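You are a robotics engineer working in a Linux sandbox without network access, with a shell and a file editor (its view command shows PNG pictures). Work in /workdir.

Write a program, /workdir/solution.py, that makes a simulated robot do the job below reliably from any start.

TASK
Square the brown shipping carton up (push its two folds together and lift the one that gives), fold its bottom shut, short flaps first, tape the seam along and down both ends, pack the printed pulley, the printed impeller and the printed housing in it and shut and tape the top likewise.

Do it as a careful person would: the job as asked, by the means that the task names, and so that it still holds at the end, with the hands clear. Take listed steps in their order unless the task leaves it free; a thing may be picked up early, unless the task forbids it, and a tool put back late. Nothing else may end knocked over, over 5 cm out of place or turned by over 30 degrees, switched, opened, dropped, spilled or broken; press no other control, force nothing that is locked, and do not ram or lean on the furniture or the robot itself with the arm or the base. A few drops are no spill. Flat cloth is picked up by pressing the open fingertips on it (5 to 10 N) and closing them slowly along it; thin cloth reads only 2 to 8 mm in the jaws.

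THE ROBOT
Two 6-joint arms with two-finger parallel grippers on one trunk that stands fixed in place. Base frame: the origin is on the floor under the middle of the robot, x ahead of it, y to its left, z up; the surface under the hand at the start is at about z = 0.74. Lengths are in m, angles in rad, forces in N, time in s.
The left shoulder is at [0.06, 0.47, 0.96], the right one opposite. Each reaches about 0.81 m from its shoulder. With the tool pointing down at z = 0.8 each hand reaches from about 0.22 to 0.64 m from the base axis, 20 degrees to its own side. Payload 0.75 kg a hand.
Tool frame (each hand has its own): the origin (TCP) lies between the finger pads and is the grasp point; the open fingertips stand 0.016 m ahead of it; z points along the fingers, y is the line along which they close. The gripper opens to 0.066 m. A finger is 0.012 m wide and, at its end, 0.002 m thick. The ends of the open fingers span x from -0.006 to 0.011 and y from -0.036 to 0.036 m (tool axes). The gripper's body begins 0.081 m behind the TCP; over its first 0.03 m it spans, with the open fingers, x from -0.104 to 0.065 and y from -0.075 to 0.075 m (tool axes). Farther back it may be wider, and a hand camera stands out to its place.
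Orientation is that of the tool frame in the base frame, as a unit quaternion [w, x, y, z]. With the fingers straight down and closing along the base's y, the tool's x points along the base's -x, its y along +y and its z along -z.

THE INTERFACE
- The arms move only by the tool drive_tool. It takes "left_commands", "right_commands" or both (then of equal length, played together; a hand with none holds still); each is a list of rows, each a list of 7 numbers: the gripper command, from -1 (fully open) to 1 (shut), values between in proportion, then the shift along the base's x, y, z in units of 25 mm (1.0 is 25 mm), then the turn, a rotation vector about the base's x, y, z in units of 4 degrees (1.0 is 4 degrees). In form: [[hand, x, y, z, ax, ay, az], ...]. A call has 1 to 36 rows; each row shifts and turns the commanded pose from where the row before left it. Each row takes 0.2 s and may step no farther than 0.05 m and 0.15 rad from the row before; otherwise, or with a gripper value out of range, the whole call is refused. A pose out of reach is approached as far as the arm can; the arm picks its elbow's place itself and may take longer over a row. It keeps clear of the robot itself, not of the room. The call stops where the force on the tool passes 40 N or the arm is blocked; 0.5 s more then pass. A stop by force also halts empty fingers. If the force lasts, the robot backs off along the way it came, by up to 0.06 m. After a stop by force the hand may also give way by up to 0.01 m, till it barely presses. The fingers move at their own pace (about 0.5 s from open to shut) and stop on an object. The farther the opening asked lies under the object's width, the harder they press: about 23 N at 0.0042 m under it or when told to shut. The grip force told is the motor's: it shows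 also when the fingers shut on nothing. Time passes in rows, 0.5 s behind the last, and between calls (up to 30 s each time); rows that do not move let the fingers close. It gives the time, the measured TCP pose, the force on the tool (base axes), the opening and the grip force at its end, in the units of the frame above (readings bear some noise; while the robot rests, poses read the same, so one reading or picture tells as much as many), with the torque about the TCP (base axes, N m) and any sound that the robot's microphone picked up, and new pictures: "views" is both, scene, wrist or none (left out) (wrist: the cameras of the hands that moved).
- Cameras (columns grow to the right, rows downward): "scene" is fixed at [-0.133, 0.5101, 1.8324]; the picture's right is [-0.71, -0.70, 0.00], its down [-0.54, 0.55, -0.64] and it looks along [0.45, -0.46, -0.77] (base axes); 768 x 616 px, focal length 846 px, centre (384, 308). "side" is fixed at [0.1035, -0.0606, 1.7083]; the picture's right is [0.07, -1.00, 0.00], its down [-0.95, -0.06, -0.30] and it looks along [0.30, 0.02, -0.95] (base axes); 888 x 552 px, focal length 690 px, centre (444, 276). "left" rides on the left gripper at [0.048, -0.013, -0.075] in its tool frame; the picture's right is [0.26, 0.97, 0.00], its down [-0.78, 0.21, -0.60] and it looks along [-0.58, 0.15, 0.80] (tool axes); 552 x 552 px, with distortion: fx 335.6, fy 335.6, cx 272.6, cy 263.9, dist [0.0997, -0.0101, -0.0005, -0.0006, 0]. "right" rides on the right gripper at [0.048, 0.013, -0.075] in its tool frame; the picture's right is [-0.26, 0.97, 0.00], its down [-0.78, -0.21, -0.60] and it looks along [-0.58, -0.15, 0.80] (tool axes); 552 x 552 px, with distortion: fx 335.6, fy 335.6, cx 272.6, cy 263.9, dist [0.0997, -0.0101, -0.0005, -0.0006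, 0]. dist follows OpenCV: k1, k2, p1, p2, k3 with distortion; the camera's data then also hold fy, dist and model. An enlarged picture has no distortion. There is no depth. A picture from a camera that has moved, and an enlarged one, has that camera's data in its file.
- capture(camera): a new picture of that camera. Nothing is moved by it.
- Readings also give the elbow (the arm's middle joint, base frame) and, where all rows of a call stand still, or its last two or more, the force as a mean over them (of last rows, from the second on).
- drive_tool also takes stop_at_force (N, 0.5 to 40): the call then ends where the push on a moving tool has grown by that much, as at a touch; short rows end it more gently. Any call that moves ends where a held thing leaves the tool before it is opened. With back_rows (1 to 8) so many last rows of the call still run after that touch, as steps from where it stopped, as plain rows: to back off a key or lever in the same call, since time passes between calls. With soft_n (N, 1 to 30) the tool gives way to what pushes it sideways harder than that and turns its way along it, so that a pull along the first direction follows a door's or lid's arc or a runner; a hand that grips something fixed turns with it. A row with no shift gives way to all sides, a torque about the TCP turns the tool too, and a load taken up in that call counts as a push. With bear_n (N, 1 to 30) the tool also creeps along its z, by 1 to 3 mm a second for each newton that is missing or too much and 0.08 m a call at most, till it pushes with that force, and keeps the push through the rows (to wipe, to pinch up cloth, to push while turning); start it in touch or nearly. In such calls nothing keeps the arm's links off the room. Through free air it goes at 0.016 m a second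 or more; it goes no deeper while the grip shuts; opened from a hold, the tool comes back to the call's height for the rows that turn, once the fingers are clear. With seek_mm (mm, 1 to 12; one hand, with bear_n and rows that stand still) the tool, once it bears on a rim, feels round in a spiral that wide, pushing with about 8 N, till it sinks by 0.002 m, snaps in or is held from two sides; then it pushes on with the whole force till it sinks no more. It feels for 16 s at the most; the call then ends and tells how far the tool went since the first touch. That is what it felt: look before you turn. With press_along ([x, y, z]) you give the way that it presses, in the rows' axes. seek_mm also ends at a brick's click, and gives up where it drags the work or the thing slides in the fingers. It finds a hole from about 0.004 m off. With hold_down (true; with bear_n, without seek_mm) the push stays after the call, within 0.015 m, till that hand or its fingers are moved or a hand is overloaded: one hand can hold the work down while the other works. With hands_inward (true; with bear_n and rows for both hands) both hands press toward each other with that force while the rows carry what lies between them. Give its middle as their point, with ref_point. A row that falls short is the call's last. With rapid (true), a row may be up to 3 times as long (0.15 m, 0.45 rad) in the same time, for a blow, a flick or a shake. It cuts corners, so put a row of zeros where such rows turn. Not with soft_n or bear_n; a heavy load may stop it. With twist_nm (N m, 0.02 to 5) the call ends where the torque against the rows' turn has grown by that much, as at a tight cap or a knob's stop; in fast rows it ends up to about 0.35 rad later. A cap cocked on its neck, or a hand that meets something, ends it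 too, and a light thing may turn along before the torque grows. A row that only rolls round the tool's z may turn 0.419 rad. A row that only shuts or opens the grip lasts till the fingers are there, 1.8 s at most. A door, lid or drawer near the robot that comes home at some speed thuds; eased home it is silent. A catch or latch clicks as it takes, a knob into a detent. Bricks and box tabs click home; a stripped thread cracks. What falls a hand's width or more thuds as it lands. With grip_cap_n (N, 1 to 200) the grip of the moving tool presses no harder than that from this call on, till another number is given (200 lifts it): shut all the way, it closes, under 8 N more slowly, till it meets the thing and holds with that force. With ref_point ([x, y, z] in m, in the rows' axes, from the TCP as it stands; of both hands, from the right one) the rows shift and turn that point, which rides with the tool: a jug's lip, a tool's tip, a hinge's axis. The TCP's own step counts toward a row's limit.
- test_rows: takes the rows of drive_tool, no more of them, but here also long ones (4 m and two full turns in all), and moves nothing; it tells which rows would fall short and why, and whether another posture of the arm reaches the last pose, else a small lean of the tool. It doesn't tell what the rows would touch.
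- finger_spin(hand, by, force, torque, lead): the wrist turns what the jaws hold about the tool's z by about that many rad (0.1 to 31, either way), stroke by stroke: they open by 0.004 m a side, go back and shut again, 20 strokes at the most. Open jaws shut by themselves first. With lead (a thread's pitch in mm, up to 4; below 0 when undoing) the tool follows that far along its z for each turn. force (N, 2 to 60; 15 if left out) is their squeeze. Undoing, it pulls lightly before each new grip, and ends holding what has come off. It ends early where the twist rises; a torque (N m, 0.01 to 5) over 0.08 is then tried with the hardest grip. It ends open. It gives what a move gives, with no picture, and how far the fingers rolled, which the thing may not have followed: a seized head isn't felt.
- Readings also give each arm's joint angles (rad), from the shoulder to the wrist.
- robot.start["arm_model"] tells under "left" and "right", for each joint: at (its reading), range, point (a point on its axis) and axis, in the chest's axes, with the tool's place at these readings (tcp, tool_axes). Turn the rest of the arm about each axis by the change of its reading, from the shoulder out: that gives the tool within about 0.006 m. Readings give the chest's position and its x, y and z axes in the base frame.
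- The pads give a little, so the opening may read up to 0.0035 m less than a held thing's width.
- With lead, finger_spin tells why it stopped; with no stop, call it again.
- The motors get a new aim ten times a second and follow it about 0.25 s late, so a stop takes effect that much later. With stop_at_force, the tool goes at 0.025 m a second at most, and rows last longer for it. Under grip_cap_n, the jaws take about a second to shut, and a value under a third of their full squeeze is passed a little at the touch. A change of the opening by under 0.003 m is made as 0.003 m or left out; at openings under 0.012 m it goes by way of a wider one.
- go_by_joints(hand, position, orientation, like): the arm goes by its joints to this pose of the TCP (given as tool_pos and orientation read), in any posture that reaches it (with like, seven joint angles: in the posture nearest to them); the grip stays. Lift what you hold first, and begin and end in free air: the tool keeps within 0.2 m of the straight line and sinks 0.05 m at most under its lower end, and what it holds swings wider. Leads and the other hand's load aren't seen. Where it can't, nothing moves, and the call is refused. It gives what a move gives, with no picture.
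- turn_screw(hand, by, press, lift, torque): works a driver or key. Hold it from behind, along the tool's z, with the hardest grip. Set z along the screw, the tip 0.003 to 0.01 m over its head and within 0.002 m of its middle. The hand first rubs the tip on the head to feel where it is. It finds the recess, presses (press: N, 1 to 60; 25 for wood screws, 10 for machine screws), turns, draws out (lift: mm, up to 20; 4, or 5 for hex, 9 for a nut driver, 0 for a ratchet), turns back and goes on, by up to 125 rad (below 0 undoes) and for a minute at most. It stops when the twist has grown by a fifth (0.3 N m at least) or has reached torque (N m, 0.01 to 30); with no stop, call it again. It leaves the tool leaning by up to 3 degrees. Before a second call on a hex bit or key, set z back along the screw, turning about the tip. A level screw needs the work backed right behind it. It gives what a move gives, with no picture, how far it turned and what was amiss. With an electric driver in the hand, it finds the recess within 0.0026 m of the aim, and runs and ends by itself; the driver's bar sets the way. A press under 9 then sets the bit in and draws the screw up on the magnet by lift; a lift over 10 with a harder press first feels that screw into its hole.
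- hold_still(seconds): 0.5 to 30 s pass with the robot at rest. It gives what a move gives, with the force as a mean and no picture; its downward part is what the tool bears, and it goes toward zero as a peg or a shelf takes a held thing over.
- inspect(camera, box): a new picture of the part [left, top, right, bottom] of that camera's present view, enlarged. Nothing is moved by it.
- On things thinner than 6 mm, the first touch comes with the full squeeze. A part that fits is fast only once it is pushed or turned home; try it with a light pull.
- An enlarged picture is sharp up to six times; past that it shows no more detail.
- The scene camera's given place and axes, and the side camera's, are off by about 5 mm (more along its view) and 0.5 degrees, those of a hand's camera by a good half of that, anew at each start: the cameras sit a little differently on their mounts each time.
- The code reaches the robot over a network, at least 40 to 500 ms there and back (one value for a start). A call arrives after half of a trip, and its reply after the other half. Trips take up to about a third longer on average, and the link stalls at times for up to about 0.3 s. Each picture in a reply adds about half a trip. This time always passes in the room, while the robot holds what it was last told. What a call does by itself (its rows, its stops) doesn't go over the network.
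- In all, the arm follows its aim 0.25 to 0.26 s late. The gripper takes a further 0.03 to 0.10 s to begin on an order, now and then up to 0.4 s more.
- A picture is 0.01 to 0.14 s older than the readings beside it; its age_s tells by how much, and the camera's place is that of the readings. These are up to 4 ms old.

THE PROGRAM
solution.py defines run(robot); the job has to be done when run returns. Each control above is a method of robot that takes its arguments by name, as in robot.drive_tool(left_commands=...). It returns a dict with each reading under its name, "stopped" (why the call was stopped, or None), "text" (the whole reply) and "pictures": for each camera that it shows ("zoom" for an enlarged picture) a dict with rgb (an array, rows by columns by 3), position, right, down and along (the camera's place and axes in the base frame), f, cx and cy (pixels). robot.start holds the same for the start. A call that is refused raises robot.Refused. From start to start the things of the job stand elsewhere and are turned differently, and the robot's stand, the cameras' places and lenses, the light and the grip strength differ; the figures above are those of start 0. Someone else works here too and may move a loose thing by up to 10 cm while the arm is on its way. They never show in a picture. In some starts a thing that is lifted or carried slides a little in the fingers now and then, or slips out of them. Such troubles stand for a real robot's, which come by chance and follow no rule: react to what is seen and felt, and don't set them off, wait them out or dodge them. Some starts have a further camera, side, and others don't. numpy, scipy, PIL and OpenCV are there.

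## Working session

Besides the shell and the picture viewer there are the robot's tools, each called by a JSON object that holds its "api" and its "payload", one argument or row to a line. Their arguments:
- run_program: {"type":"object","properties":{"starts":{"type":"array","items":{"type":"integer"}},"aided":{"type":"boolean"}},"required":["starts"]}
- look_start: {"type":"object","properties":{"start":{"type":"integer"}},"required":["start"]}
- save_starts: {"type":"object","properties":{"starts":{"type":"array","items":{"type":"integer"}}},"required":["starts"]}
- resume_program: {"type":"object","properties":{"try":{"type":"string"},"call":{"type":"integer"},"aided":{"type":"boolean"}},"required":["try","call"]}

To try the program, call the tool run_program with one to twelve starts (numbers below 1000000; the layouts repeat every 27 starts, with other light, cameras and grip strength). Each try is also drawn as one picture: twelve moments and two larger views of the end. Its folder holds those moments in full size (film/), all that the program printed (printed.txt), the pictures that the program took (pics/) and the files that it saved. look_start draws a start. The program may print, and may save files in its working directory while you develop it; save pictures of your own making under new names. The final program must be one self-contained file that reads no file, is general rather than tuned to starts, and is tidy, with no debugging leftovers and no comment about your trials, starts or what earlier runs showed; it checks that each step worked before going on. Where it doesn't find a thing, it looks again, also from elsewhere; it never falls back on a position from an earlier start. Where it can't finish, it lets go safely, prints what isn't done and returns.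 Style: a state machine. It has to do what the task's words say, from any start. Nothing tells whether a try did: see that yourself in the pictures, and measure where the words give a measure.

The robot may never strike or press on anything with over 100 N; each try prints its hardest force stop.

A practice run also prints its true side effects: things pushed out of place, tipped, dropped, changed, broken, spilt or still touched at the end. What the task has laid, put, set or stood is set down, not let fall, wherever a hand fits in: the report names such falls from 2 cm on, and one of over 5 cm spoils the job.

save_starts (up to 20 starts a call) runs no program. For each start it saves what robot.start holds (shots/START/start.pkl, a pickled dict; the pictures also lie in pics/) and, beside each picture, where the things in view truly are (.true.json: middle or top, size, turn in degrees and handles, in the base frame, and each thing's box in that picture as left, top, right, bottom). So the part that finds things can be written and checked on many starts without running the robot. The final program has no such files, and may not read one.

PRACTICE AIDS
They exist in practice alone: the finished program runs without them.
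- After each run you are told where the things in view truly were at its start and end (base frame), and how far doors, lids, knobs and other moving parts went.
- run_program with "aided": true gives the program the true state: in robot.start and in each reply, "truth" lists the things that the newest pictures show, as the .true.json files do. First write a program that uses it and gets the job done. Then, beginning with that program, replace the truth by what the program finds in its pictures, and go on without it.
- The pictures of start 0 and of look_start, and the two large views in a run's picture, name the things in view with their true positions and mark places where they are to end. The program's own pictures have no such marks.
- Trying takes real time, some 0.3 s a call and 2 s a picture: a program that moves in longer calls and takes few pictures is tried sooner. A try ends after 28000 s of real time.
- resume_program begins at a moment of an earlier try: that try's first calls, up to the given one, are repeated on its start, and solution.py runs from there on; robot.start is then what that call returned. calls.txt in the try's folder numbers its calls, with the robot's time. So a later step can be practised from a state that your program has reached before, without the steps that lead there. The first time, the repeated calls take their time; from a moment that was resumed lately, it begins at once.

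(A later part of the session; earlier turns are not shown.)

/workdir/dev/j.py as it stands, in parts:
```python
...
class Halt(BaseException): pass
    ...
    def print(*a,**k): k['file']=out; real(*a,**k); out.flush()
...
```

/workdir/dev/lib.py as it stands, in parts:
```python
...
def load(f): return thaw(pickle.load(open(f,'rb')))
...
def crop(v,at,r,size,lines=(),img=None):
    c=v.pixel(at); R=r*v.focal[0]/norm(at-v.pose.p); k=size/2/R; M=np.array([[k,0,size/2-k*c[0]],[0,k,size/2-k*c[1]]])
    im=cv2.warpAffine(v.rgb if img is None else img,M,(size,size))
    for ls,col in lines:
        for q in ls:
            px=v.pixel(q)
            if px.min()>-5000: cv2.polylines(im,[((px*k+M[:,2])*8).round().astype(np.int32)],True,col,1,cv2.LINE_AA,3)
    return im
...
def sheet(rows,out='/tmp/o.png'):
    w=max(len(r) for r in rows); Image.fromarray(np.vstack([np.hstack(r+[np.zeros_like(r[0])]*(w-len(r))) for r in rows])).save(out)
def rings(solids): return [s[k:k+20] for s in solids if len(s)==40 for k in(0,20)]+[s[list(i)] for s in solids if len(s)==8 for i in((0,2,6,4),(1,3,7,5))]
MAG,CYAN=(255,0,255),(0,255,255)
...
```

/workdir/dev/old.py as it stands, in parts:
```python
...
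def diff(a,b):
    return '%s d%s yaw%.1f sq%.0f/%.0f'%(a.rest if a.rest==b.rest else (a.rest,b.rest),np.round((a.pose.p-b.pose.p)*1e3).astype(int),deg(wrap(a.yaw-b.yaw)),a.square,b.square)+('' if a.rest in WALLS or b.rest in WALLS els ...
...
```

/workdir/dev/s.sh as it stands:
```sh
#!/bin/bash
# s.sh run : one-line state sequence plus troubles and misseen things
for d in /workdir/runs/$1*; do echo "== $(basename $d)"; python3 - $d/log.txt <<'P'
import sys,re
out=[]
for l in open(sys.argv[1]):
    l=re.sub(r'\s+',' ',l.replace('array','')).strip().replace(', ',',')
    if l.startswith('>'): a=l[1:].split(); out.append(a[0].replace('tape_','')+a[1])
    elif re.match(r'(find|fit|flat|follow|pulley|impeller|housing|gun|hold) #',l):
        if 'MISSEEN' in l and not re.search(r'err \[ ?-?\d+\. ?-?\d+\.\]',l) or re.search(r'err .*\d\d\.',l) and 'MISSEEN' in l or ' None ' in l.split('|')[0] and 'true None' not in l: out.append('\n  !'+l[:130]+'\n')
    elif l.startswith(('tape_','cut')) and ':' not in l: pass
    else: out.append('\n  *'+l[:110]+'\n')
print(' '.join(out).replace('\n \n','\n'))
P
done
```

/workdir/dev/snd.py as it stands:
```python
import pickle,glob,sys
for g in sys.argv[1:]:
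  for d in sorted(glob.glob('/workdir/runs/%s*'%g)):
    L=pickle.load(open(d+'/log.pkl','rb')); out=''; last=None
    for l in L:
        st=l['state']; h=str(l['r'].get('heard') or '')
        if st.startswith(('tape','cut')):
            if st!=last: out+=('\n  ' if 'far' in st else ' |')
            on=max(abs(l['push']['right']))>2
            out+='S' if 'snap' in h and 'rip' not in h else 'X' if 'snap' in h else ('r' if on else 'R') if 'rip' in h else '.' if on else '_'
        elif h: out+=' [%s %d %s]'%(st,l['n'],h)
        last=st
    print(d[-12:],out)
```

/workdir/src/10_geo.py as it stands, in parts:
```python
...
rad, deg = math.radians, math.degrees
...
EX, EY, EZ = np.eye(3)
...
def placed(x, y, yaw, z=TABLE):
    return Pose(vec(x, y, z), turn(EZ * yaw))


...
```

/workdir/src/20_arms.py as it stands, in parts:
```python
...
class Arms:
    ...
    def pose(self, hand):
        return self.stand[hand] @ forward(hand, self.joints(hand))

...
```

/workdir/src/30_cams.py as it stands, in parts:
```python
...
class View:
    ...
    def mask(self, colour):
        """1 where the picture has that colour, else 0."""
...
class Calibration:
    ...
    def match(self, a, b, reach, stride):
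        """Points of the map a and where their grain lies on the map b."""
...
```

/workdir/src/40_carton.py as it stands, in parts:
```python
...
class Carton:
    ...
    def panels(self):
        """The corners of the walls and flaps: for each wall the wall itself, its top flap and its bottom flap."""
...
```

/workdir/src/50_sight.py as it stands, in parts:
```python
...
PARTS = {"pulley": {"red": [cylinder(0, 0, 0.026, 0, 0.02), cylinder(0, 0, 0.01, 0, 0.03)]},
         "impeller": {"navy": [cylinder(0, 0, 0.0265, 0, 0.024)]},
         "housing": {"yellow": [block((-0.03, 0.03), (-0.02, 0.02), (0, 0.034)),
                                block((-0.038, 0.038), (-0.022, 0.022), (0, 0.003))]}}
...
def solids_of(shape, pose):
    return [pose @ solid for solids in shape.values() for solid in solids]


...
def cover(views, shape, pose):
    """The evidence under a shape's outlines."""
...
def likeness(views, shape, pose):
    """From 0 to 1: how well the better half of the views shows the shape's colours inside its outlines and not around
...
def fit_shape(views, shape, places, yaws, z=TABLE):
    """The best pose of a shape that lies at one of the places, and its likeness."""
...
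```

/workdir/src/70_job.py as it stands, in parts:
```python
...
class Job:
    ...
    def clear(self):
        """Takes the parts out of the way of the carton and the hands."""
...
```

{"api": "run_program", "payload": {
  "starts": [209,210,212,214,215,216]
}}

```text
start 209: the program ran to its end; ended at 530 s after 266 calls; force stops 0; side effects: none; picture: runs/071_start209/film.png
truly, at the start (base frame, m): brown shipping carton middle [0.411, -0.175, 0.742], turned -103.0 degrees; printed pulley middle [0.44, 0.018, 0.755], turned 73.0 degrees; brown shipping carton inside top [0.368, -0.165, 0.818], turned -103.0 degrees; printed impeller middle [0.344, 0.138, 0.754], turned -154.0 degrees; printed housing middle [0.474, 0.144, 0.757], turned 75.0 degrees; brown shipping carton back wall middle [0.377, -0.321, 0.751], turned to 178.0 degrees (shut 90.0, open 0.0); brown shipping carton back bottom flap middle [0.29, -0.301, 0.751], turned to 0.0 degrees (shut 90.0, open 0.0); brown shipping carton right bottom flap middle [0.286, -0.336, 0.744], turned to -0.0 degrees (shut 90.0, open 0.0); brown shipping carton back top flap middle [0.463, -0.341, 0.751], turned to 0.0 degrees (shut 90.0, open 0.0); brown shipping carton front bottom flap middle [0.324, -0.155, 0.742], turned to 0.0 degrees (shut 90.0, open 0.0); brown shipping carton left wall middle [0.419, -0.141, 0.748], turned to 2.0 degrees (shut 90.0, open 0.0); brown shipping carton left bottom flap middle [0.336, -0.122, 0.748], turned to 0.0 degrees (shut 90.0, open 0.0); brown shipping carton front top flap middle [0.497, -0.195, 0.742], turned to 0.0 degrees (shut 90.0, open 0.0); brown shipping carton left top flap middle [0.502, -0.16, 0.748], turned to 0.0 degrees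 (shut 90.0, open 0.0); leaflet middle [0.684, -0.203, 0.873], turned -90.0 degrees; blue tape gun middle [0.456, -0.538, 0.769], turned 8.0 degrees
truly, at the end (base frame, m): brown shipping carton middle [0.375, 0.014, 0.866], turned 177.0 degrees; printed pulley middle [0.322, 0.429, 0.755], turned 28.0 degrees; brown shipping carton inside top [0.371, -0.062, 0.911], turned 177.0 degrees; printed impeller middle [0.433, 0.359, 0.754], turned -155.0 degrees; printed housing middle [0.351, 0.335, 0.757], turned 104.0 degrees; brown shipping carton back bottom flap middle [0.36, -0.139, 0.955], turned to -0.6 degrees (shut 90.0, open 0.0); brown shipping carton back wall middle [0.36, -0.138, 0.866], turned to 92.6 degrees (shut 90.0, open 0.0); brown shipping carton right bottom flap middle [0.294, -0.059, 0.913], turned to 91.0 degrees (shut 90.0, open 0.0); brown shipping carton left bottom flap middle [0.441, -0.065, 0.913], turned to 90.9 degrees (shut 90.0, open 0.0); brown shipping carton front bottom flap middle [0.375, 0.014, 0.955], turned to 0.2 degrees (shut 90.0, open 0.0); brown shipping carton back top flap middle [0.36, -0.138, 0.778], turned to 0.7 degrees (shut 90.0, open 0.0); brown shipping carton right wall middle [0.256, -0.056, 0.866], turned to 87.4 degrees (shut 90.0, open 0.0); brown shipping carton left wall middle [0.479, -0.069, 0.866], turned to 87.4 degrees (shut 90.0, open 0.0); brown shipping carton right top flap middle [0.256, -0.056, 0.782], turned to 0.0 degrees (shut 90.0, open 0.0); brown shipping carton left top flap middle [0.479, -0.069, 0.782], turned to 0.0 degrees (shut 90.0, open 0.0); red scrap tray middle [0.54, 0.33, 0.754], turned -90.0 degrees
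truly, parts that move: brown shipping carton back wall turns from 90 (shut) to 0 (open) degrees: 178 at the start, 45 to 178 on the way, 92.6 at the end; brown shipping carton back bottom flap turns from 90 (shut) to 0 (open) degrees: 0 at the start, -0.6 to 0.3 on the way, -0.6 at the end; brown shipping carton right bottom flap turns from 90 (shut) to 0 (open) degrees: -0 at the start, -0 to 172 on the way, 91 at the end; brown shipping carton back top flap turns from 90 (shut) to 0 (open) degrees: 0 at the start, 0 to 1.5 on the way, 0.7 at the end; brown shipping carton front bottom flap turns from 90 (shut) to 0 (open) degrees: 0 at the start, 0 to 0.2 on the way, 0.2 at the end; brown shipping carton left wall turns from 90 (shut) to 0 (open) degrees: 2 at the start, 2 to 135 on the way, 87.4 at the end; brown shipping carton left bottom flap turns from 90 (shut) to 0 (open) degrees: 0 at the start, 0 to 171.9 on the way, 90.9 at the end; brown shipping carton front top flap turns from 90 (shut) to 0 (open) degrees: 0 at the start, -0.1 to 1.7 on the way, 0.8 at the end
END turn #266 t=527 troubles 0

start 210: the program ran to its end; ended at 1242 s after 794 calls; force stops 0; side effects: none; picture: runs/071_start210/film.png
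truly, at the start (base frame, m): brown shipping carton middle [0.418, 0.027, 0.742], turned -102.0 degrees; printed pulley middle [0.317, 0.314, 0.755], turned 172.0 degrees; brown shipping carton inside top [0.375, 0.036, 0.818], turned -102.0 degrees; printed impeller middle [0.44, 0.221, 0.754], turned 177.0 degrees; printed housing middle [0.41, 0.311, 0.757], turned 13.0 degrees; brown shipping carton back bottom flap middle [0.3, -0.101, 0.751], turned to 0.0 degrees (shut 90.0, open 0.0); brown shipping carton front bottom flap middle [0.331, 0.045, 0.742], turned to 0.0 degrees (shut 90.0, open 0.0); brown shipping carton back wall middle [0.387, -0.12, 0.751], turned to 178.0 degrees (shut 90.0, open 0.0); brown shipping carton left bottom flap middle [0.343, 0.079, 0.748], turned to 0.0 degrees (shut 90.0, open 0.0); brown shipping carton left wall middle [0.426, 0.061, 0.748], turned to 2.0 degrees (shut 90.0, open 0.0); brown shipping carton right bottom flap middle [0.296, -0.136, 0.744], turned to -0.0 degrees (shut 90.0, open 0.0); brown shipping carton right wall middle [0.379, -0.155, 0.744], turned to 2.0 degrees (shut 90.0, open 0.0); brown shipping carton back top flap middle [0.474, -0.139, 0.751], turned to 0.0 degrees (shut 90.0, open 0.0); brown shipping carton front top flap middle [0.505, 0.008, 0.742], turned to 0.0 degrees (shut 90.0, open 0.0); brown shipping carton left top flap middle [0.509, 0.043, 0.748], turned to 0.0 degrees (shut 90.0, open 0.0); brown shipping carton right top flap middle [0.462, -0.172, 0.744], turned to -0.0 degrees (shut 90.0, open 0.0)
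truly, at the end (base frame, m): brown shipping carton middle [0.391, 0.035, 0.793], turned 0.0 degrees; thumb nut middle [0.474, 0.687, 0.834], turned -90.0 degrees; idler lever middle [0.472, 0.728, 0.811], turned -90.0 degrees; extruder cover middle [0.49, 0.73, 0.831], turned -90.0 degrees; blue tape gun middle [0.505, -0.361, 0.769], turned 0.0 degrees; red scrap tray middle [0.54, 0.48, 0.754], turned -90.0 degrees; worn drive gear middle [0.49, 0.73, 0.808], turned 90.0 degrees
truly, parts that move: brown shipping carton back bottom flap turns from 90 (shut) to 0 (open) degrees: 0 at the start, 0 to 90.3 on the way, 89.8 at the end; brown shipping carton front bottom flap turns from 90 (shut) to 0 (open) degrees: 0 at the start, 0 to 90.4 on the way, 90 at the end; brown shipping carton back wall turns from 90 (shut) to 0 (open) degrees: 178 at the start, 45 to 178 on the way, 92.6 at the end; brown shipping carton left bottom flap turns from 90 (shut) to 0 (open) degrees: 0 at the start, 0 to 169.8 on the way, 89.7 at the end; brown shipping carton left wall turns from 90 (shut) to 0 (open) degrees: 2 at the start, 2 to 135 on the way, 87.4 at the end; brown shipping carton right bottom flap turns from 90 (shut) to 0 (open) degrees: -0 at the start, -0 to 171 on the way, 89.7 at the end; brown shipping carton right wall turns from 90 (shut) to 0 (open) degrees: 2 at the start, 2 to 89.8 on the way, 87.4 at the end; brown shipping carton back top flap turns from 90 (shut) to 0 (open) degrees: 0 at the start, -92.7 to 90.3 on the way, 90 at the end
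END finish #794 t=1242 troubles 1

start 212: the program ran to its end; ended at 901 s after 614 calls; force stops 0; side effects: none; picture: runs/071_start212/film.png
truly, at the start (base frame, m): brown shipping carton middle [0.456, -0.159, 0.742], turned -72.0 degrees; printed pulley middle [0.395, 0.019, 0.755], turned -102.0 degrees; brown shipping carton inside top [0.413, -0.173, 0.818], turned -72.0 degrees; printed impeller middle [0.367, 0.132, 0.754], turned 78.0 degrees; printed housing middle [0.486, 0.064, 0.757], turned 175.0 degrees; brown shipping carton left bottom flap middle [0.364, -0.152, 0.748], turned to 0.0 degrees (shut 90.0, open 0.0); brown shipping carton front bottom flap middle [0.371, -0.186, 0.742], turned to 0.0 degrees (shut 90.0, open 0.0); brown shipping carton left wall middle [0.445, -0.126, 0.748], turned to 2.0 degrees (shut 90.0, open 0.0); brown shipping carton back bottom flap middle [0.417, -0.329, 0.751], turned to 0.0 degrees (shut 90.0, open 0.0); brown shipping carton back wall middle [0.501, -0.302, 0.751], turned to 178.0 degrees (shut 90.0, open 0.0); brown shipping carton left top flap middle [0.526, -0.1, 0.748], turned to 0.0 degrees (shut 90.0, open 0.0); brown shipping carton right bottom flap middle [0.431, -0.361, 0.744], turned to -0.0 degrees (shut 90.0, open 0.0); brown shipping carton front top flap middle [0.54, -0.132, 0.742], turned to 0.0 degrees (shut 90.0, open 0.0); brown shipping carton right wall middle [0.512, -0.336, 0.744], turned to 2.0 degrees (shut 90.0, open 0.0); brown shipping carton back top flap middle [0.586, -0.275, 0.751], turned to 0.0 degrees (shut 90.0, open 0.0)
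truly, at the end (base frame, m): brown shipping carton middle [0.389, 0.034, 0.793], turned 1.0 degrees; thumb nut middle [0.424, 0.537, 0.834], turned -90.0 degrees; extruder cover middle [0.44, 0.58, 0.831], turned -90.0 degrees; idler lever middle [0.422, 0.578, 0.811], turned -90.0 degrees; worn drive gear middle [0.44, 0.58, 0.808], turned 90.0 degrees; blue tape gun middle [0.535, -0.582, 0.767], turned -153.0 degrees; red scrap tray middle [0.49, 0.33, 0.754], turned -90.0 degrees
truly, parts that move: brown shipping carton left bottom flap turns from 90 (shut) to 0 (open) degrees: 0 at the start, 0 to 171.5 on the way, 89.7 at the end; brown shipping carton front bottom flap turns from 90 (shut) to 0 (open) degrees: 0 at the start, 0 to 90.4 on the way, 90 at the end; brown shipping carton left wall turns from 90 (shut) to 0 (open) degrees: 2 at the start, 2 to 135 on the way, 87.4 at the end; brown shipping carton back bottom flap turns from 90 (shut) to 0 (open) degrees: 0 at the start, -0.5 to 90.3 on the way, 89.8 at the end; brown shipping carton back wall turns from 90 (shut) to 0 (open) degrees: 178 at the start, 45 to 178 on the way, 92.6 at the end; brown shipping carton left top flap turns from 90 (shut) to 0 (open) degrees: 0 at the start, 0 to 169.8 on the way, 90 at the end; brown shipping carton right bottom flap turns from 90 (shut) to 0 (open) degrees: -0 at the start, -0 to 169.8 on the way, 89.7 at the end; brown shipping carton front top flap turns from 90 (shut) to 0 (open) degrees: 0 at the start, -91 to 90.4 on the way, 90.3 at the end
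END finish #614 t=901 troubles 1

start 214: the program ran to its end; ended at 1019 s after 605 calls; force stops 0; side effects: none; picture: runs/071_start214/film.png
truly, at the start (base frame, m): brown shipping carton middle [0.374, -0.178, 0.742], turned -91.0 degrees; printed pulley middle [0.492, 0.008, 0.755], turned 18.0 degrees; brown shipping carton inside top [0.33, -0.178, 0.818], turned -91.0 degrees; printed impeller middle [0.331, 0.021, 0.754], turned 16.0 degrees; printed housing middle [0.33, 0.173, 0.757], turned 35.0 degrees; brown shipping carton back wall middle [0.372, -0.328, 0.751], turned to 178.0 degrees (shut 90.0, open 0.0); brown shipping carton back bottom flap middle [0.283, -0.327, 0.751], turned to 0.0 degrees (shut 90.0, open 0.0); brown shipping carton back top flap middle [0.461, -0.33, 0.751], turned to 0.0 degrees (shut 90.0, open 0.0); brown shipping carton left wall middle [0.375, -0.143, 0.748], turned to 2.0 degrees (shut 90.0, open 0.0); brown shipping carton front bottom flap middle [0.285, -0.177, 0.742], turned to 0.0 degrees (shut 90.0, open 0.0); brown shipping carton front top flap middle [0.463, -0.18, 0.742], turned to 0.0 degrees (shut 90.0, open 0.0); brown shipping carton left bottom flap middle [0.29, -0.142, 0.748], turned to 0.0 degrees (shut 90.0, open 0.0); brown shipping carton left top flap middle [0.46, -0.144, 0.748], turned to 0.0 degrees (shut 90.0, open 0.0); blue tape gun middle [0.463, -0.565, 0.769], turned 7.0 degrees; leaflet middle [0.715, -0.138, 0.873], turned -103.0 degrees
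truly, at the end (base frame, m): brown shipping carton middle [0.381, 0.028, 0.793], turned 0.0 degrees; thumb nut middle [0.474, 0.537, 0.834], turned -90.0 degrees; idler lever middle [0.472, 0.578, 0.811], turned -90.0 degrees; extruder cover middle [0.49, 0.58, 0.831], turned -90.0 degrees; blue tape gun middle [0.468, -0.567, 0.769], turned 5.0 degrees
truly, parts that move: brown shipping carton back wall turns from 90 (shut) to 0 (open) degrees: 178 at the start, 45 to 178 on the way, 92.6 at the end; brown shipping carton back bottom flap turns from 90 (shut) to 0 (open) degrees: 0 at the start, 0 to 90.3 on the way, 90 at the end; brown shipping carton back top flap turns from 90 (shut) to 0 (open) degrees: 0 at the start, -91.6 to 90.3 on the way, 90.1 at the end; brown shipping carton left wall turns from 90 (shut) to 0 (open) degrees: 2 at the start, 2 to 135 on the way, 87.4 at the end; brown shipping carton front bottom flap turns from 90 (shut) to 0 (open) degrees: 0 at the start, 0 to 90.4 on the way, 90 at the end; brown shipping carton front top flap turns from 90 (shut) to 0 (open) degrees: 0 at the start, -89.7 to 90.4 on the way, 90.3 at the end; brown shipping carton left bottom flap turns from 90 (shut) to 0 (open) degrees: 0 at the start, 0 to 171.9 on the way, 89.7 at the end; brown shipping carton left top flap turns from 90 (shut) to 0 (open) degrees: 0 at the start, -0.5 to 169.4 on the way, 90.1 at the end
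END finish #605 t=1019 troubles 0

start 215: the program ran to its end; ended at 1041 s after 761 calls; force stops 0; side effects: none; picture: runs/071_start215/film.png
truly, at the start (base frame, m): brown shipping carton middle [0.424, -0.158, 0.742], turned -90.0 degrees; printed pulley middle [0.506, 0.098, 0.755], turned 5.0 degrees; brown shipping carton inside top [0.38, -0.158, 0.818], turned -90.0 degrees; printed impeller middle [0.331, 0.008, 0.754], turned -113.0 degrees; printed housing middle [0.42, 0.157, 0.757], turned 8.0 degrees; brown shipping carton back bottom flap middle [0.334, -0.308, 0.751], turned to 0.0 degrees (shut 90.0, open 0.0); brown shipping carton front bottom flap middle [0.335, -0.158, 0.742], turned to 0.0 degrees (shut 90.0, open 0.0); brown shipping carton back wall middle [0.423, -0.308, 0.751], turned to 178.0 degrees (shut 90.0, open 0.0); brown shipping carton left bottom flap middle [0.339, -0.123, 0.748], turned to 0.0 degrees (shut 90.0, open 0.0); brown shipping carton left wall middle [0.424, -0.123, 0.748], turned to 2.0 degrees (shut 90.0, open 0.0); brown shipping carton back top flap middle [0.512, -0.309, 0.751], turned to 0.0 degrees (shut 90.0, open 0.0); brown shipping carton front top flap middle [0.513, -0.159, 0.742], turned to 0.0 degrees (shut 90.0, open 0.0); brown shipping carton left top flap middle [0.509, -0.124, 0.748], turned to 0.0 degrees (shut 90.0, open 0.0); blue tape gun middle [0.478, -0.516, 0.769], turned 20.0 degrees; leaflet middle [0.727, -0.14, 0.873], turned -85.0 degrees
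truly, at the end (base frame, m): brown shipping carton middle [0.393, 0.029, 0.792], turned 0.0 degrees; brown shipping carton left top flap middle [0.323, -0.047, 0.839], turned to 90.0 degrees (shut 90.0, open 0.0); brown shipping carton front top flap middle [0.393, -0.009, 0.843], turned to 90.3 degrees (shut 90.0, open 0.0); brown shipping carton back top flap middle [0.4, -0.086, 0.843], turned to 90.2 degrees (shut 90.0, open 0.0); brown shipping carton right top flap middle [0.47, -0.049, 0.839], turned to 90.2 degrees (shut 90.0, open 0.0); brown shipping carton left wall middle [0.285, -0.049, 0.792], turned to 87.4 degrees (shut 90.0, open 0.0); brown shipping carton back wall middle [0.4, -0.124, 0.792], turned to 92.6 degrees (shut 90.0, open 0.0); brown shipping carton front bottom flap middle [0.393, -0.009, 0.742], turned to 90.0 degrees (shut 90.0, open 0.0); brown shipping carton right wall middle [0.508, -0.047, 0.792], turned to 87.4 degrees (shut 90.0, open 0.0); leaflet middle [0.739, -0.133, 0.873], turned -82.0 degrees
truly, parts that move: brown shipping carton back bottom flap turns from 90 (shut) to 0 (open) degrees: 0 at the start, 0 to 90.3 on the way, 90.1 at the end; brown shipping carton front bottom flap turns from 90 (shut) to 0 (open) degrees: 0 at the start, -1.6 to 90.4 on the way, 90 at the end; brown shipping carton back wall turns from 90 (shut) to 0 (open) degrees: 178 at the start, 45 to 178 on the way, 92.6 at the end; brown shipping carton left bottom flap turns from 90 (shut) to 0 (open) degrees: 0 at the start, 0 to 172 on the way, 89.7 at the end; brown shipping carton left wall turns from 90 (shut) to 0 (open) degrees: 2 at the start, 2 to 135 on the way, 87.4 at the end; brown shipping carton back top flap turns from 90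 (shut) to 0 (open) degrees: 0 at the start, -92.6 to 90.3 on the way, 90.2 at the end; brown shipping carton front top flap turns from 90 (shut) to 0 (open) degrees: 0 at the start, -92.9 to 90.4 on the way, 90.3 at the end; brown shipping carton left top flap turns from 90 (shut) to 0 (open) degrees: 0 at the start, -1.2 to 171.2 on the way, 90 at the end
END choose #761 t=1041 troubles 5

start 216: the program ran to its end; ended at 819 s after 595 calls; force stops 0; side effects: none; picture: runs/071_start216/film.png
truly, at the start (base frame, m): brown shipping carton middle [0.401, -0.112, 0.742], turned -81.0 degrees; printed pulley middle [0.512, 0.267, 0.755], turned -21.0 degrees; brown shipping carton inside top [0.357, -0.119, 0.818], turned -81.0 degrees; printed impeller middle [0.464, 0.101, 0.754], turned -113.0 degrees; printed housing middle [0.661, 0.213, 0.757], turned -10.0 degrees; brown shipping carton left bottom flap middle [0.312, -0.091, 0.748], turned to 0.0 degrees (shut 90.0, open 0.0); brown shipping carton left wall middle [0.395, -0.078, 0.748], turned to 2.0 degrees (shut 90.0, open 0.0); brown shipping carton front bottom flap middle [0.313, -0.126, 0.742], turned to 0.0 degrees (shut 90.0, open 0.0); brown shipping carton left top flap middle [0.479, -0.065, 0.748], turned to 0.0 degrees (shut 90.0, open 0.0); brown shipping carton front top flap middle [0.489, -0.099, 0.742], turned to 0.0 degrees (shut 90.0, open 0.0); brown shipping carton back bottom flap middle [0.336, -0.274, 0.751], turned to 0.0 degrees (shut 90.0, open 0.0); brown shipping carton back wall middle [0.424, -0.261, 0.751], turned to 178.0 degrees (shut 90.0, open 0.0); brown shipping carton right bottom flap middle [0.345, -0.308, 0.744], turned to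 -0.0 degrees (shut 90.0, open 0.0); brown shipping carton back top flap middle [0.511, -0.247, 0.751], turned to 0.0 degrees (shut 90.0, open 0.0); brown shipping carton right top flap middle [0.513, -0.282, 0.744], turned to -0.0 degrees (shut 90.0, open 0.0); red scrap tray middle [0.54, 0.43, 0.754], turned -90.0 degrees
truly, at the end (base frame, m): brown shipping carton middle [0.391, 0.151, 0.792], turned 0.0 degrees; printed pulley middle [0.368, 0.041, 0.761], turned -170.0 degrees; brown shipping carton inside top [0.39, 0.074, 0.748], turned 0.0 degrees; printed impeller middle [0.386, 0.113, 0.758], turned 66.0 degrees; printed housing middle [0.43, 0.365, 0.757], turned 75.0 degrees; brown shipping carton front top flap middle [0.391, 0.178, 0.87], turned to -44.9 degrees (shut 90.0, open 0.0); brown shipping carton left top flap middle [0.282, 0.074, 0.877], turned to 0.0 degrees (shut 90.0, open 0.0); brown shipping carton right top flap middle [0.505, 0.074, 0.877], turned to -0.0 degrees (shut 90.0, open 0.0); brown shipping carton back top flap middle [0.397, -0.03, 0.87], turned to -45.7 degrees (shut 90.0, open 0.0); brown shipping carton left wall middle [0.282, 0.074, 0.792], turned to 87.5 degrees (shut 90.0, open 0.0); brown shipping carton front bottom flap middle [0.39, 0.113, 0.742], turned to 90.2 degrees (shut 90.0, open 0.0); brown shipping carton right wall middle [0.505, 0.074, 0.792], turned to 87.5 degrees (shut 90.0, open 0.0); brown shipping carton left bottom flap middle [0.32, 0.076, 0.746], turned to 89.9 degrees (shut 90.0, open 0.0); brown shipping carton back wall middle [0.397, -0.003, 0.792], turned to 92.5 degrees (shut 90.0, open 0.0); brown shipping carton right bottom flap middle [0.467, 0.073, 0.746], turned to 89.9 degrees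 (shut 90.0, open 0.0); brown shipping carton back bottom flap middle [0.397, 0.036, 0.742], turned to 90.0 degrees (shut 90.0, open 0.0)
truly, parts that move: brown shipping carton left bottom flap turns from 90 (shut) to 0 (open) degrees: 0 at the start, 0 to 172 on the way, 89.9 at the end; brown shipping carton left wall turns from 90 (shut) to 0 (open) degrees: 2 at the start, 2 to 135 on the way, 87.5 at the end; brown shipping carton front bottom flap turns from 90 (shut) to 0 (open) degrees: 0 at the start, 0 to 90.4 on the way, 90.2 at the end; brown shipping carton left top flap turns from 90 (shut) to 0 (open) degrees: 0 at the start, 0 to 0 on the way, 0 at the end; brown shipping carton front top flap turns from 90 (shut) to 0 (open) degrees: 0 at the start, -91 to 2.1 on the way, -44.9 at the end; brown shipping carton back bottom flap turns from 90 (shut) to 0 (open) degrees: 0 at the start, 0 to 90.3 on the way, 90 at the end; brown shipping carton back wall turns from 90 (shut) to 0 (open) degrees: 178 at the start, 45 to 178 on the way, 92.5 at the end; brown shipping carton right bottom flap turns from 90 (shut) to 0 (open) degrees: -0 at the start, -0 to 171.6 on the way, 89.9 at the end
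END pack #595 t=818 troubles 1
```

```bash
cd /workdir; dev/s.sh 071 | grep -v "seam shift\|roller offset" | cut -c1-420
```

```text
== 071_start209
calibrate#0 survey#11 
  !pulley #31 [443. 25.] err None None
  !impeller #31 [344. 145.] err None None
  !housing #31 [475. 151.] err None None
 clear#36 
  !housing #41 [475. 151.] err None None
  !housing #56 [349. 340.] err None None
  !impeller #61 [344. 144.] err None None
  !impeller #76 [430. 366.] err None None
  !pulley #81 [442. 25.] err None None
  !pulley #94 [319. 434.] err None None
 lay#99 lay#114 square_up#129 roll#160 fold_short#179 turn#196 turn#210 turn#224 turn#238 turn#252 turn#266 
  *HALT
  *END #266 t=527 cpu=96 mem=504

== 071_start210
calibrate#0 survey#11 
  !pulley #31 [314. 313.] err None None
  !impeller #31 [438. 223.] err None None
  !housing #31 [408. 311.] err None None
 clear#36 
  !pulley #41 [315. 313.] err None None
  !pulley #54 [348. 417.] err None None
  !housing #59 [408. 310.] err None None
  !housing #72 [428. 449.] err None None
  !impeller #77 [438. 222.] err None None
  !impeller #90 [326. 506.] err None None
 lay#95 square_up#111 roll#142 fold_short#161 turn#179 fold_long#193 take_gun#215 
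 far_wall#237 seam#246 
 near_wall#274 cut#287 return_gun#297 roll#312 spread#331 pack#348 
  !pulley #353 [348. 417.] err None None
  !pulley #370 [370. 39.] err None None
 pack#375 
  !impeller #380 [326. 506.] err None None
  !impeller #400 [388. 115.] err None None
 pack#405 
  !housing #410 [428. 450.] err None None
  !housing #430 [421. 43.] err None None
 turn#435 fold_short#449 turn#467 fold_long#481 take_gun#503 
 far_wall#522 seam#531 
 near_wall#560 
  *tape_near_wall: the tape does not take on the end wall
 return_gun#636 return_gun#646 fold_long#674 take_gun#696 
 far_wall#718 seam#727 
 near_wall#756 cut#769 return_gun#778 finish#793 
  *The carton is packed and taped shut.
  *END #794 t=1242 cpu=89 mem=494

== 071_start212
calibrate#0 survey#11 
  !pulley #31 [390. 19.] err None None
  !impeller #31 [362. 133.] err None None
  !housing #31 [482. 63.] err None None
 clear#36 
  !impeller #41 [361. 133.] err None None
  !impeller #54 [347. 337.] err None None
  !housing #59 [482. 64.] err None None
  !housing #74 [363. 423.] err None None
  !pulley #79 [390. 19.] err None None
  !pulley #94 [254. 362.] err None None
 lay#99 lay#113 square_up#128 roll#158 fold_short#177 turn#195 fold_long#209 take_gun#231 
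 far_wall#253 seam#262 
 near_wall#291 cut#304 return_gun#314 roll#329 spread#348 pack#365 
  !pulley #370 [255. 362.] err None None
  !pulley #388 [366. 37.] err None None
 pack#393 
  !impeller #398 [348. 338.] err None None
  !impeller #415 [381. 112.] err None None
 pack#420 
  !housing #425 [363. 423.] err None None
  !housing #442 [415. 45.] err None None
 turn#447 fold_short#461 turn#479 fold_long#493 take_gun#515 
 far_wall#535 seam#544 
 near_wall#573 cut#586 return_gun#596 
  *return_gun: stopped in row 11 (right hand): the held thing left the tool; the commanded pose is now the measur
 finish#613 
  *The carton is packed and taped shut.
  *END #614 t=901 cpu=79 mem=501

== 071_start214
calibrate#0 survey#11 
  !pulley #31 [494. 11.] err None None
  !impeller #31 [334. 22.] err None None
  !housing #31 [332. 172.] err None None
 clear#36 
  !housing #41 [331. 173.] err None None
  !housing #55 [350. 340.] err None None
  !impeller #60 [333. 22.] err None None
  !impeller #75 [432. 366.] err None None
  !pulley #80 [494. 10.] err None None
  !pulley #96 [315. 437.] err None None
 lay#101 square_up#116 roll#147 fold_short#166 turn#184 fold_long#198 take_gun#220 
 far_wall#241 seam#250 
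 near_wall#279 cut#292 return_gun#302 roll#317 spread#336 pack#353 
  !pulley #358 [315. 438.] err None None
  !pulley #376 [370. 31.] err None None
 pack#381 
  !impeller #386 [432. 365.] err None None
  !impeller #405 [392. 106.] err None None
 pack#410 
  !housing #415 [350. 338.] err None None
  !housing #434 [421. 34.] err None None
 turn#439 fold_short#453 turn#470 fold_long#484 take_gun#506 
 far_wall#528 seam#537 
 near_wall#566 cut#579 return_gun#589 finish#604 
  *The carton is packed and taped shut.
  *END #605 t=1019 cpu=74 mem=501

== 071_start215
calibrate#0 survey#11 
  !pulley #31 [509. 93.] err None None
  !impeller #31 [331. 6.] err None None
  !housing #31 [422. 151.] err None None
 clear#36 
  !housing #41 [420. 152.] err None None
  !housing #54 [348. 341.] err None None
  !pulley #59 [506. 94.] err None None
  !pulley #72 [427. 365.] err None None
  !impeller #77 [329. 5.] err None None
  !impeller #92 [320. 439.] err None None
 lay#97 square_up#112 roll#141 fold_short#160 turn#177 fold_long#191 take_gun#213 
 far_wall#233 seam#242 
 near_wall#270 cut#283 return_gun#293 roll#308 spread#327 pack#344 
  !pulley #349 [427. 365.] err None None
  !pulley #368 [377. 37.] err None None
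 pack#373 
  !impeller #378 [321. 439.] err None None
  !impeller #395 [400. 107.] err None None
 pack#400 
  !housing #405 [349. 341.] err None None
  !housing #425 [429. 37.] err None None
 turn#430 fold_short#444 turn#462 fold_long#476 take_gun#497 
 far_wall#518 seam#535 
  *tape_seam: the tape does not take on the seam
 return_gun#570 hold_shut#585 take_gun#594 
 far_wall#616 seam#625 
  *tape_seam: the tape does not take on the seam
 return_gun#660 
  *return_gun: stopped in row 14 (right hand): the held thing left the tool; the commanded pose is now the measur
 hold_shut#676 take_gun#683 
  *take_gun: the tape gun is out of reach
 hold_shut#720 take_gun#729 
  *take_gun: the tape gun is out of reach
  *HALT
  *END #761 t=1041 cpu=99 mem=501

== 071_start216
calibrate#0 survey#11 
  !pulley #31 [518. 265.] err None None
  !impeller #31 [468. 98.] err None None
  !housing #31 [667. 207.] err None None
 clear#36 
  !pulley #41 [517. 263.] err None None
  !pulley #55 [351. 339.] err None None
  !housing #60 [666. 208.] err None None
  !housing #75 [435. 361.] err None None
  !impeller #80 [468. 98.] err None None
  !impeller #95 [329. 424.] err None None
 lay#100 square_up#116 roll#146 fold_short#165 turn#183 fold_long#197 take_gun#219 
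 far_wall#239 seam#248 
  *tape_seam: the tape does not take on the seam
 return_gun#283 hold_shut#298 take_gun#307 
 far_wall#327 seam#336 
 near_wall#365 cut#378 return_gun#387 roll#402 spread#421 pack#438 
  !pulley #443 [352. 340.] err None None
  !pulley #461 [370. 38.] err None None
 pack#466 
  !impeller #471 [329. 424.] err None None
  !impeller #488 [389. 110.] err None None
 pack#493 
  !housing #498 None err None None
  !housing #501 None err None None
  !housing #503 None err None None
  !housing #522 [435. 361.] err None None
 pack#527 
  !housing #532 None err None None
  !housing #535 None err None None
  !housing #537 None err None None
  !housing #556 [435. 362.] err None None
 pack#561 
  !housing #566 None err None None
  !housing #569 None err None None
  !housing #571 None err None None
  !housing #590 [435. 362.] err None None
 pack#595 
  *HALT
  *END #595 t=818 cpu=68 mem=512
```

```bash
cd /workdir && export OMP_NUM_THREADS=1; sed -i "s/ and not re.search(r'err \\\\\[ ?-?\\\\d+\\\\. ?-?\\\\d+\\\\.\\\\\]',l)/ /" dev/s.sh; python - <<'EOF'
s=open('/workdir/dev/s.sh').read()
s=s.replace("or ' None ' in l.split('|')[0] and 'true None' not in l","or re.match(r'\\w+ #\\d+ None',l)").replace("elif l.startswith(('tape_','cut')) and ':' not in l: pass","elif l.startswith(('tape_','cut','seam shift','roller off')) and ':' not in l: pass")
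open('/workdir/dev/s.sh','w').write(s)
EOF
python dev/snd.py 071 | cut -c1-200; grep -h "seam shift\|roller offset" runs/071_start21[056]/log.txt | tr -s ' ' | tr '\n' ';'; echo; sed -n '/^>fold_short #179/,$p' runs/071_start209/log.txt | cut -c1-120
```

```text
071_start209 
071_start210 
  _r.r.r.__ |__r.r.r.....r.rr.rrr.rr.r__ |_r..r__r.r.._ |..S_______
  _rr..r.__ |__r.r.r.......rr.rrr.rr.rr__ |_r...__...r.__r.r.__r....__....__.....__....__......__....__.....S__________
  _rr..r.__ |__r.r.r.......rr.rrr.rr.rr__ |_r.r.__r..r._ |.S_______
071_start212 
  _rr..r.__ |__r.rr.......r.rr.r..r.r.r__ |_r..r__r.r.._ |..S_______
  _rr..r.__ |__r.r.r.......rrr.rr.r..r.__ |_r..r__r...r_ |.rS_______ [return_gun 598 thud]
071_start214 
  _rr.r..__ |__r.r.r......r.rr.rrr.rr.r__ |_rr..__r..r._ |..S_______
  _rr.r..__ |__r.r.r.......rrr.rr.rr.rr__ |_r.r.__r..r._ |..S_______
071_start215 
  _rr..r.__ |__r.r.r.....r.r..rrr.r..r__ |_r..r__r.r.r_ |r.S_______
  _X.r.r._SrX.rr.__ |__r..rr......rr.rr.r..r.._________ [return_gun 571 snap]
  _rr..r.__ |__r..r.......r..r.r.r..r._________ [return_gun 661 snap, thud]
071_start216 
  _r.r.r.__ |__r.r.r.....r.rr.r..r..r._________ [return_gun 284 snap]
  _r.r.r.__ |__r.r.r......r.rr.r.r.r..r__ |_r...__r..r._ |.S_______
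 seam shift -0.5 yaw -0.3; roller offset 11.5; seam shift -0.5 yaw 0.0; roller offset -0.5; seam shift -0.5 yaw -0.3; roller offset -10.5; seam shift 0.0 yaw 0.0; roller offset -3.5; seam shift 0.0 yaw 0.0; roller offset -1.5; seam shift 0.0 yaw 0.0; roller offset -1.5; seam shift 1.5 yaw 0.0; roller offset -3.5; seam shift 0.5 yaw 0.0; roller offset -0.5; seam shift 1.5 yaw -0.2; roller offset 10.5; seam shift -0.5 yaw -0.3; roller offset 0.5; seam shift 0.0 yaw 0.0; roller offset 5.5; seam shift 0.0 yaw 0.0; roller offset 1.0; seam shift 0.0 yaw 0.5; roller offset -6.5; seam shift 0.0 yaw -0.2; roller offset -2.0; seam shift 0.0 yaw 0.0; roller offset 6.5; seam shift 0.0 yaw 0.0; roller offset 0.5;
>fold_short #179 t=303
    find #196 BOT(391,1) y90 sq88 f[-1, 90, 0, 90] | true None d0 
>turn #196 t=338
    find #210 BOT(366,-48) y0 sq88 f[-1, 21, 2, 89] | true None d0 
>turn #210 t=369
    find #224 BOT(370,-56) y-3 sq87 f[-1, 21, 1, 89] | true None d0 
>turn #224 t=401
    find #238 BOT(370,-56) y-3 sq87 f[-1, 20, 2, 90] | true None d0 
>turn #238 t=442
    find #252 BOT(370,-56) y-3 sq87 f[-1, 20, 2, 90] | true None d0 
>turn #252 t=485
    find #266 BOT(370,-56) y-3 sq87 f[-1, 20, 1, 90] | true None d0 
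>turn #266 t=527
HALT
END #266 t=527 cpu=96 mem=504
```

```bash
cd /workdir && export OMP_NUM_THREADS=1; cat > /tmp/t.py <<'EOF'
import pickle,glob,numpy as np
for d in sorted(glob.glob('/workdir/runs/07[01]*')):
    L=pickle.load(open(d+'/log.pkl','rb')); S=[l for l in L if l['state']=='tape_seam']
    if not S: continue
    t=np.array([l['r']['clock'] for l in S]); r=np.array(['rip' in str(l['r'].get('heard')) for l in S]); dt=np.diff(t)
    two=[round(dt[i],2) for i in range(len(dt)) if r[i] and r[i+1]]
    gaps=[(l['n'],round(l['r']['right_finger_gap']*1e3,1)) for i,l in enumerate(L[1:]) if l['state']=='return_gun' and L[i]['state']!='return_gun']
    tg=[round(L[i]['r']['right_finger_gap']*1e3,1) for i,l in enumerate(L[1:]) if l['state']=='tape_far_wall' and L[i]['state']=='take_gun']
    print(d[-12:],'median dt %.2f'%np.median(dt),'min dt of double rips',sorted(two)[:4],'gap at take',tg,'at return',gaps,'force',max(l['r']['right_finger_force'] for l in S))
for d,a,b in(('071_start212',584,600),('071_start215',655,663)):
    for l in pickle.load(open('/workdir/runs/%s/log.pkl'%d,'rb')):
        r=l['r']
        if a<=l['n']<=b: print(l['n'],l['state'],l['line'],r['clock'],np.round(r['right_tool_pos'],3),'gap %.1f'%(r['right_finger_gap']*1e3),r['right_finger_force'],r['right_ft_force'],r['right_moment'],r.get('heard'),r['stopped'])
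EOF
python /tmp/t.py | cut -c1-330
```

```text
070_start200 median dt 1.30 min dt of double rips [np.float64(1.0), np.float64(1.0), np.float64(1.1), np.float64(1.1)] gap at take [21.8, 21.8] at return [(314, 22.8), (604, 22.8)] force 33.0
070_start201 median dt 1.20 min dt of double rips [np.float64(0.9), np.float64(0.9), np.float64(0.9), np.float64(0.9)] gap at take [21.8, 21.8] at return [(311, 22.6), (612, 22.6)] force 31.1
070_start203 median dt 1.30 min dt of double rips [np.float64(0.9), np.float64(1.0), np.float64(1.0), np.float64(1.0)] gap at take [21.7, 21.7] at return [(306, 22.5), (604, 22.6)] force 33.0
070_start205 median dt 0.90 min dt of double rips [np.float64(0.7), np.float64(0.8), np.float64(0.9), np.float64(0.9)] gap at take [21.8, 21.6, 21.8, 21.6] at return [(291, 21.6), (388, 21.6), (487, 21.8), (606, 22.6)] force 31.3
070_start207 median dt 1.30 min dt of double rips [np.float64(1.1), np.float64(1.1), np.float64(1.1), np.float64(1.1)] gap at take [22.0, 22.0] at return [(313, 23.8), (613, 23.4)] force 20.4
070_start208 median dt 1.20 min dt of double rips [np.float64(1.0), np.float64(1.0), np.float64(1.0), np.float64(1.0)] gap at take [21.6, 21.6] at return [(309, 23.3), (602, 22.9)] force 27.2
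071_start210 median dt 1.00 min dt of double rips [np.float64(0.9), np.float64(0.9), np.float64(0.9), np.float64(0.9)] gap at take [21.8, 21.8, 21.8] at return [(298, 23.1), (637, 22.1), (779, 23.4)] force 22.5
071_start212 median dt 0.90 min dt of double rips [np.float64(0.9), np.float64(1.0), np.float64(1.0), np.float64(1.1)] gap at take [21.8, 21.8] at return [(315, 22.6), (597, 23.0)] force 32.9
071_start214 median dt 1.00 min dt of double rips [np.float64(1.0), np.float64(1.0), np.float64(1.0), np.float64(1.0)] gap at take [21.8, 21.8] at return [(303, 24.5), (590, 23.1)] force 20.5
071_start215 median dt 0.80 min dt of double rips [np.float64(0.8), np.float64(0.8), np.float64(0.9), np.float64(1.0)] gap at take [21.7, 21.7, 21.7] at return [(294, 22.8), (571, 21.7), (661, 0.0)] force 32.8
071_start216 median dt 0.80 min dt of double rips [np.float64(1.0), np.float64(1.0)] gap at take [21.7, 21.7] at return [(284, 21.7), (388, 22.6)] force 32.9
584 tape_near_wall [1952, 2205, 1931] 860.1 [ 0.112 -0.034  0.938] gap 23.4 33.4 [-6.6, 0.8, 2.6] [-0.27, 1.4, -0.06] None None
585 tape_near_wall [1952, 2205, 1931] 860.9 [ 0.112 -0.034  0.932] gap 23.4 33.0 [-5.4, 1.4, 1.9] [-0.3, 1.47, 0.0] rip None
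586 tape_near_wall [1954, 2205, 1931] 862.4 [ 0.105 -0.035  0.931] gap 23.4 33.1 [2.9, -8.1, -3.6] [0.08, 0.49, 0.16] None None
587 cut [2007, 2205, 1931] 863.8 [ 0.132 -0.03   0.959] gap 23.4 33.0 [-5.4, -1.0, -12.6] [0.05, 0.81, -0.29] None None
588 cut [2007, 2205, 1931] 864.8 [ 0.14  -0.029  0.967] gap 23.4 33.3 [-7.2, -0.1, -10.5] [0.07, 1.02, -0.34] rip None
589 cut [2007, 2205, 1931] 865.9 [ 0.148 -0.028  0.975] gap 23.4 32.5 [-9.5, 0.9, -11.4] [0.13, 1.16, -0.4] snap None
590 cut [88, 2014, 407] 867.4 [ 0.151 -0.029  0.976] gap 23.8 33.4 [-1.9, 0.3, -8.3] [-0.06, 0.23, 0.02] None None
591 cut [88, 2015, 369] 868.6 [ 0.139 -0.032  0.985] gap 23.4 33.0 [1.1, 1.2, -11.1] [0.12, 0.35, 0.1] None None
592 cut [88, 2016, 369] 870.0 [ 0.138 -0.032  1.077] gap 23.0 33.2 [0.6, 1.4, -10.1] [0.15, 0.29, 0.02] None None
593 cut [88, 2017, 407] 871.4 [ 0.138 -0.032  1.077] gap 23.0 32.9 [-0.6, -0.1, -9.5] [0.15, 0.29, 0.08] None None
594 cut [88, 2018, 369] 872.5 [ 0.138 -0.032  1.078] gap 23.0 32.6 [0.1, 0.9, -10.4] [0.15, 0.29, 0.03] None None
595 cut [2019, 1252, 394] 874.1 [ 0.138 -0.032  1.078] gap 23.0 33.0 [-0.3, 1.3, -9.8] [0.14, 0.27, 0.05] None None
596 cut [88, 2020, 369] 876.4 [ 0.222 -0.181  1.084] gap 23.0 33.1 [-0.1, 7.5, -1.2] [-0.15, 0.38, -0.17] None None
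597 return_gun [88, 2032, 394] 878.8 [ 0.408 -0.417  1.041] gap 23.0 33.7 [-8.6, -2.1, -8.5] [0.19, -0.01, -0.09] None None
598 return_gun [2033, 399, 394] 882.0 [ 0.423 -0.456  1.012] gap 0.0 25.5 [-1.9, -0.2, -1.4] [-0.1, -0.08, -0.06] thud stopped in row 11 (right hand): the held thing left the tool; the commanded pose is now the measured one
599 return_gun [1238, 1232, 407] 883.5 [ 0.425 -0.456  1.014] gap 0.0 25.8 [-1.6, 0.7, -4.2] [-0.07, -0.01, -0.11] None None
600 return_gun [1238, 1233, 422] 884.5 [ 0.425 -0.456  1.015] gap 14.8 0.1 [-1.9, -1.1, -4.9] [0.05, -0.11, 0.03] None None
655 tape_seam [1238, 1235, 253] 927.5 [ 0.296 -0.051  1.085] gap 21.7 32.3 [-3.3, -0.3, -5.0] [0.08, -0.01, -0.13] None None
656 tape_seam [1238, 1232, 407] 928.8 [ 0.296 -0.051  1.086] gap 21.7 31.9 [-2.0, -0.8, -6.0] [0.09, 0.02, -0.1] None None
657 tape_seam [1238, 1233, 422] 929.8 [ 0.296 -0.051  1.086] gap 21.7 31.9 [-2.3, -1.5, -5.6] [0.14, 0.01, -0.09] None None
658 tape_seam [88, 1238, 1234] 931.0 [ 0.296 -0.051  1.086] gap 21.7 32.3 [-2.1, -1.3, -5.0] [0.11, 0.03, -0.09] None None
659 tape_seam [88, 1238, 1234] 932.6 [ 0.296 -0.051  1.086] gap 21.7 31.8 [-3.0, -1.3, -6.5] [0.08, -0.03, -0.08] None None
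660 tape_seam [1238, 1235, 253] 933.3 [ 0.296 -0.051  1.086] gap 21.7 32.2 [-1.8, -1.5, -4.8] [0.08, 0.03, -0.13] None None
661 return_gun [88, 2032, 394] 937.6 [ 0.403 -0.418  1.054] gap 0.0 25.5 [-0.1, -0.3, -0.7] [0.09, -0.14, 0.08] snap, thud stopped in row 14 (right hand): the held thing left the tool; the commanded pose is now the measured one
662 return_gun [1238, 1232, 407] 939.0 [ 0.405 -0.418  1.055] gap 0.0 25.8 [0.5, 0.4, -3.9] [-0.09, -0.08, 0.01] None None
663 return_gun [1238, 1233, 422] 940.2 [ 0.405 -0.418  1.056] gap 15.0 0.2 [0.0, 0.0, -5.0] [-0.04, -0.13, 0.06] None None
```

```bash
cd /workdir && export OMP_NUM_THREADS=1 && cat > /tmp/t2.py <<'EOF'
exec(open('/workdir/dev/lib.py').read())
D=load('/workdir/runs/071_start209/cfind_210.pkl'); C=D['result']
r1=[crop(v,C.pose.p+EZ*.04,.2,400,[(C.panels(),CYAN)]) for v in D['views']]
r2=[crop(v,C.pose.p+EZ*.04,.2,400) for v in D['views']]
D=load('/workdir/runs/071_start216/phousing_498.pkl'); V=D['views']; P=placed(.435,.361,rad(75))
r3=[crop(v,P.p,.12,400,[(rings(solids_of(PARTS['housing'],P)),CYAN)]) for v in V]+[crop(V[0],P.p,.12,400,img=np.dstack([V[0].mask('yellow'),V[0].mask('table'),1-V[0].clear()]).astype(np.uint8)*255)]
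for v in V: print(v.name,likeness([v],PARTS['housing'],P),cover([v],PARTS['housing'],P))
print(fit_shape(V,PARTS['housing'],[P.p],np.radians([0,30,60,90,120,150]))[1])
sheet([r1,r2,r3])
EOF
python /tmp/t2.py
```

```text
left 0.5383800864219666 14406.75
scene 0.05989110842347145 10.049999237060547
side 0.0 125.90000915527344
0.30033043026924133
```

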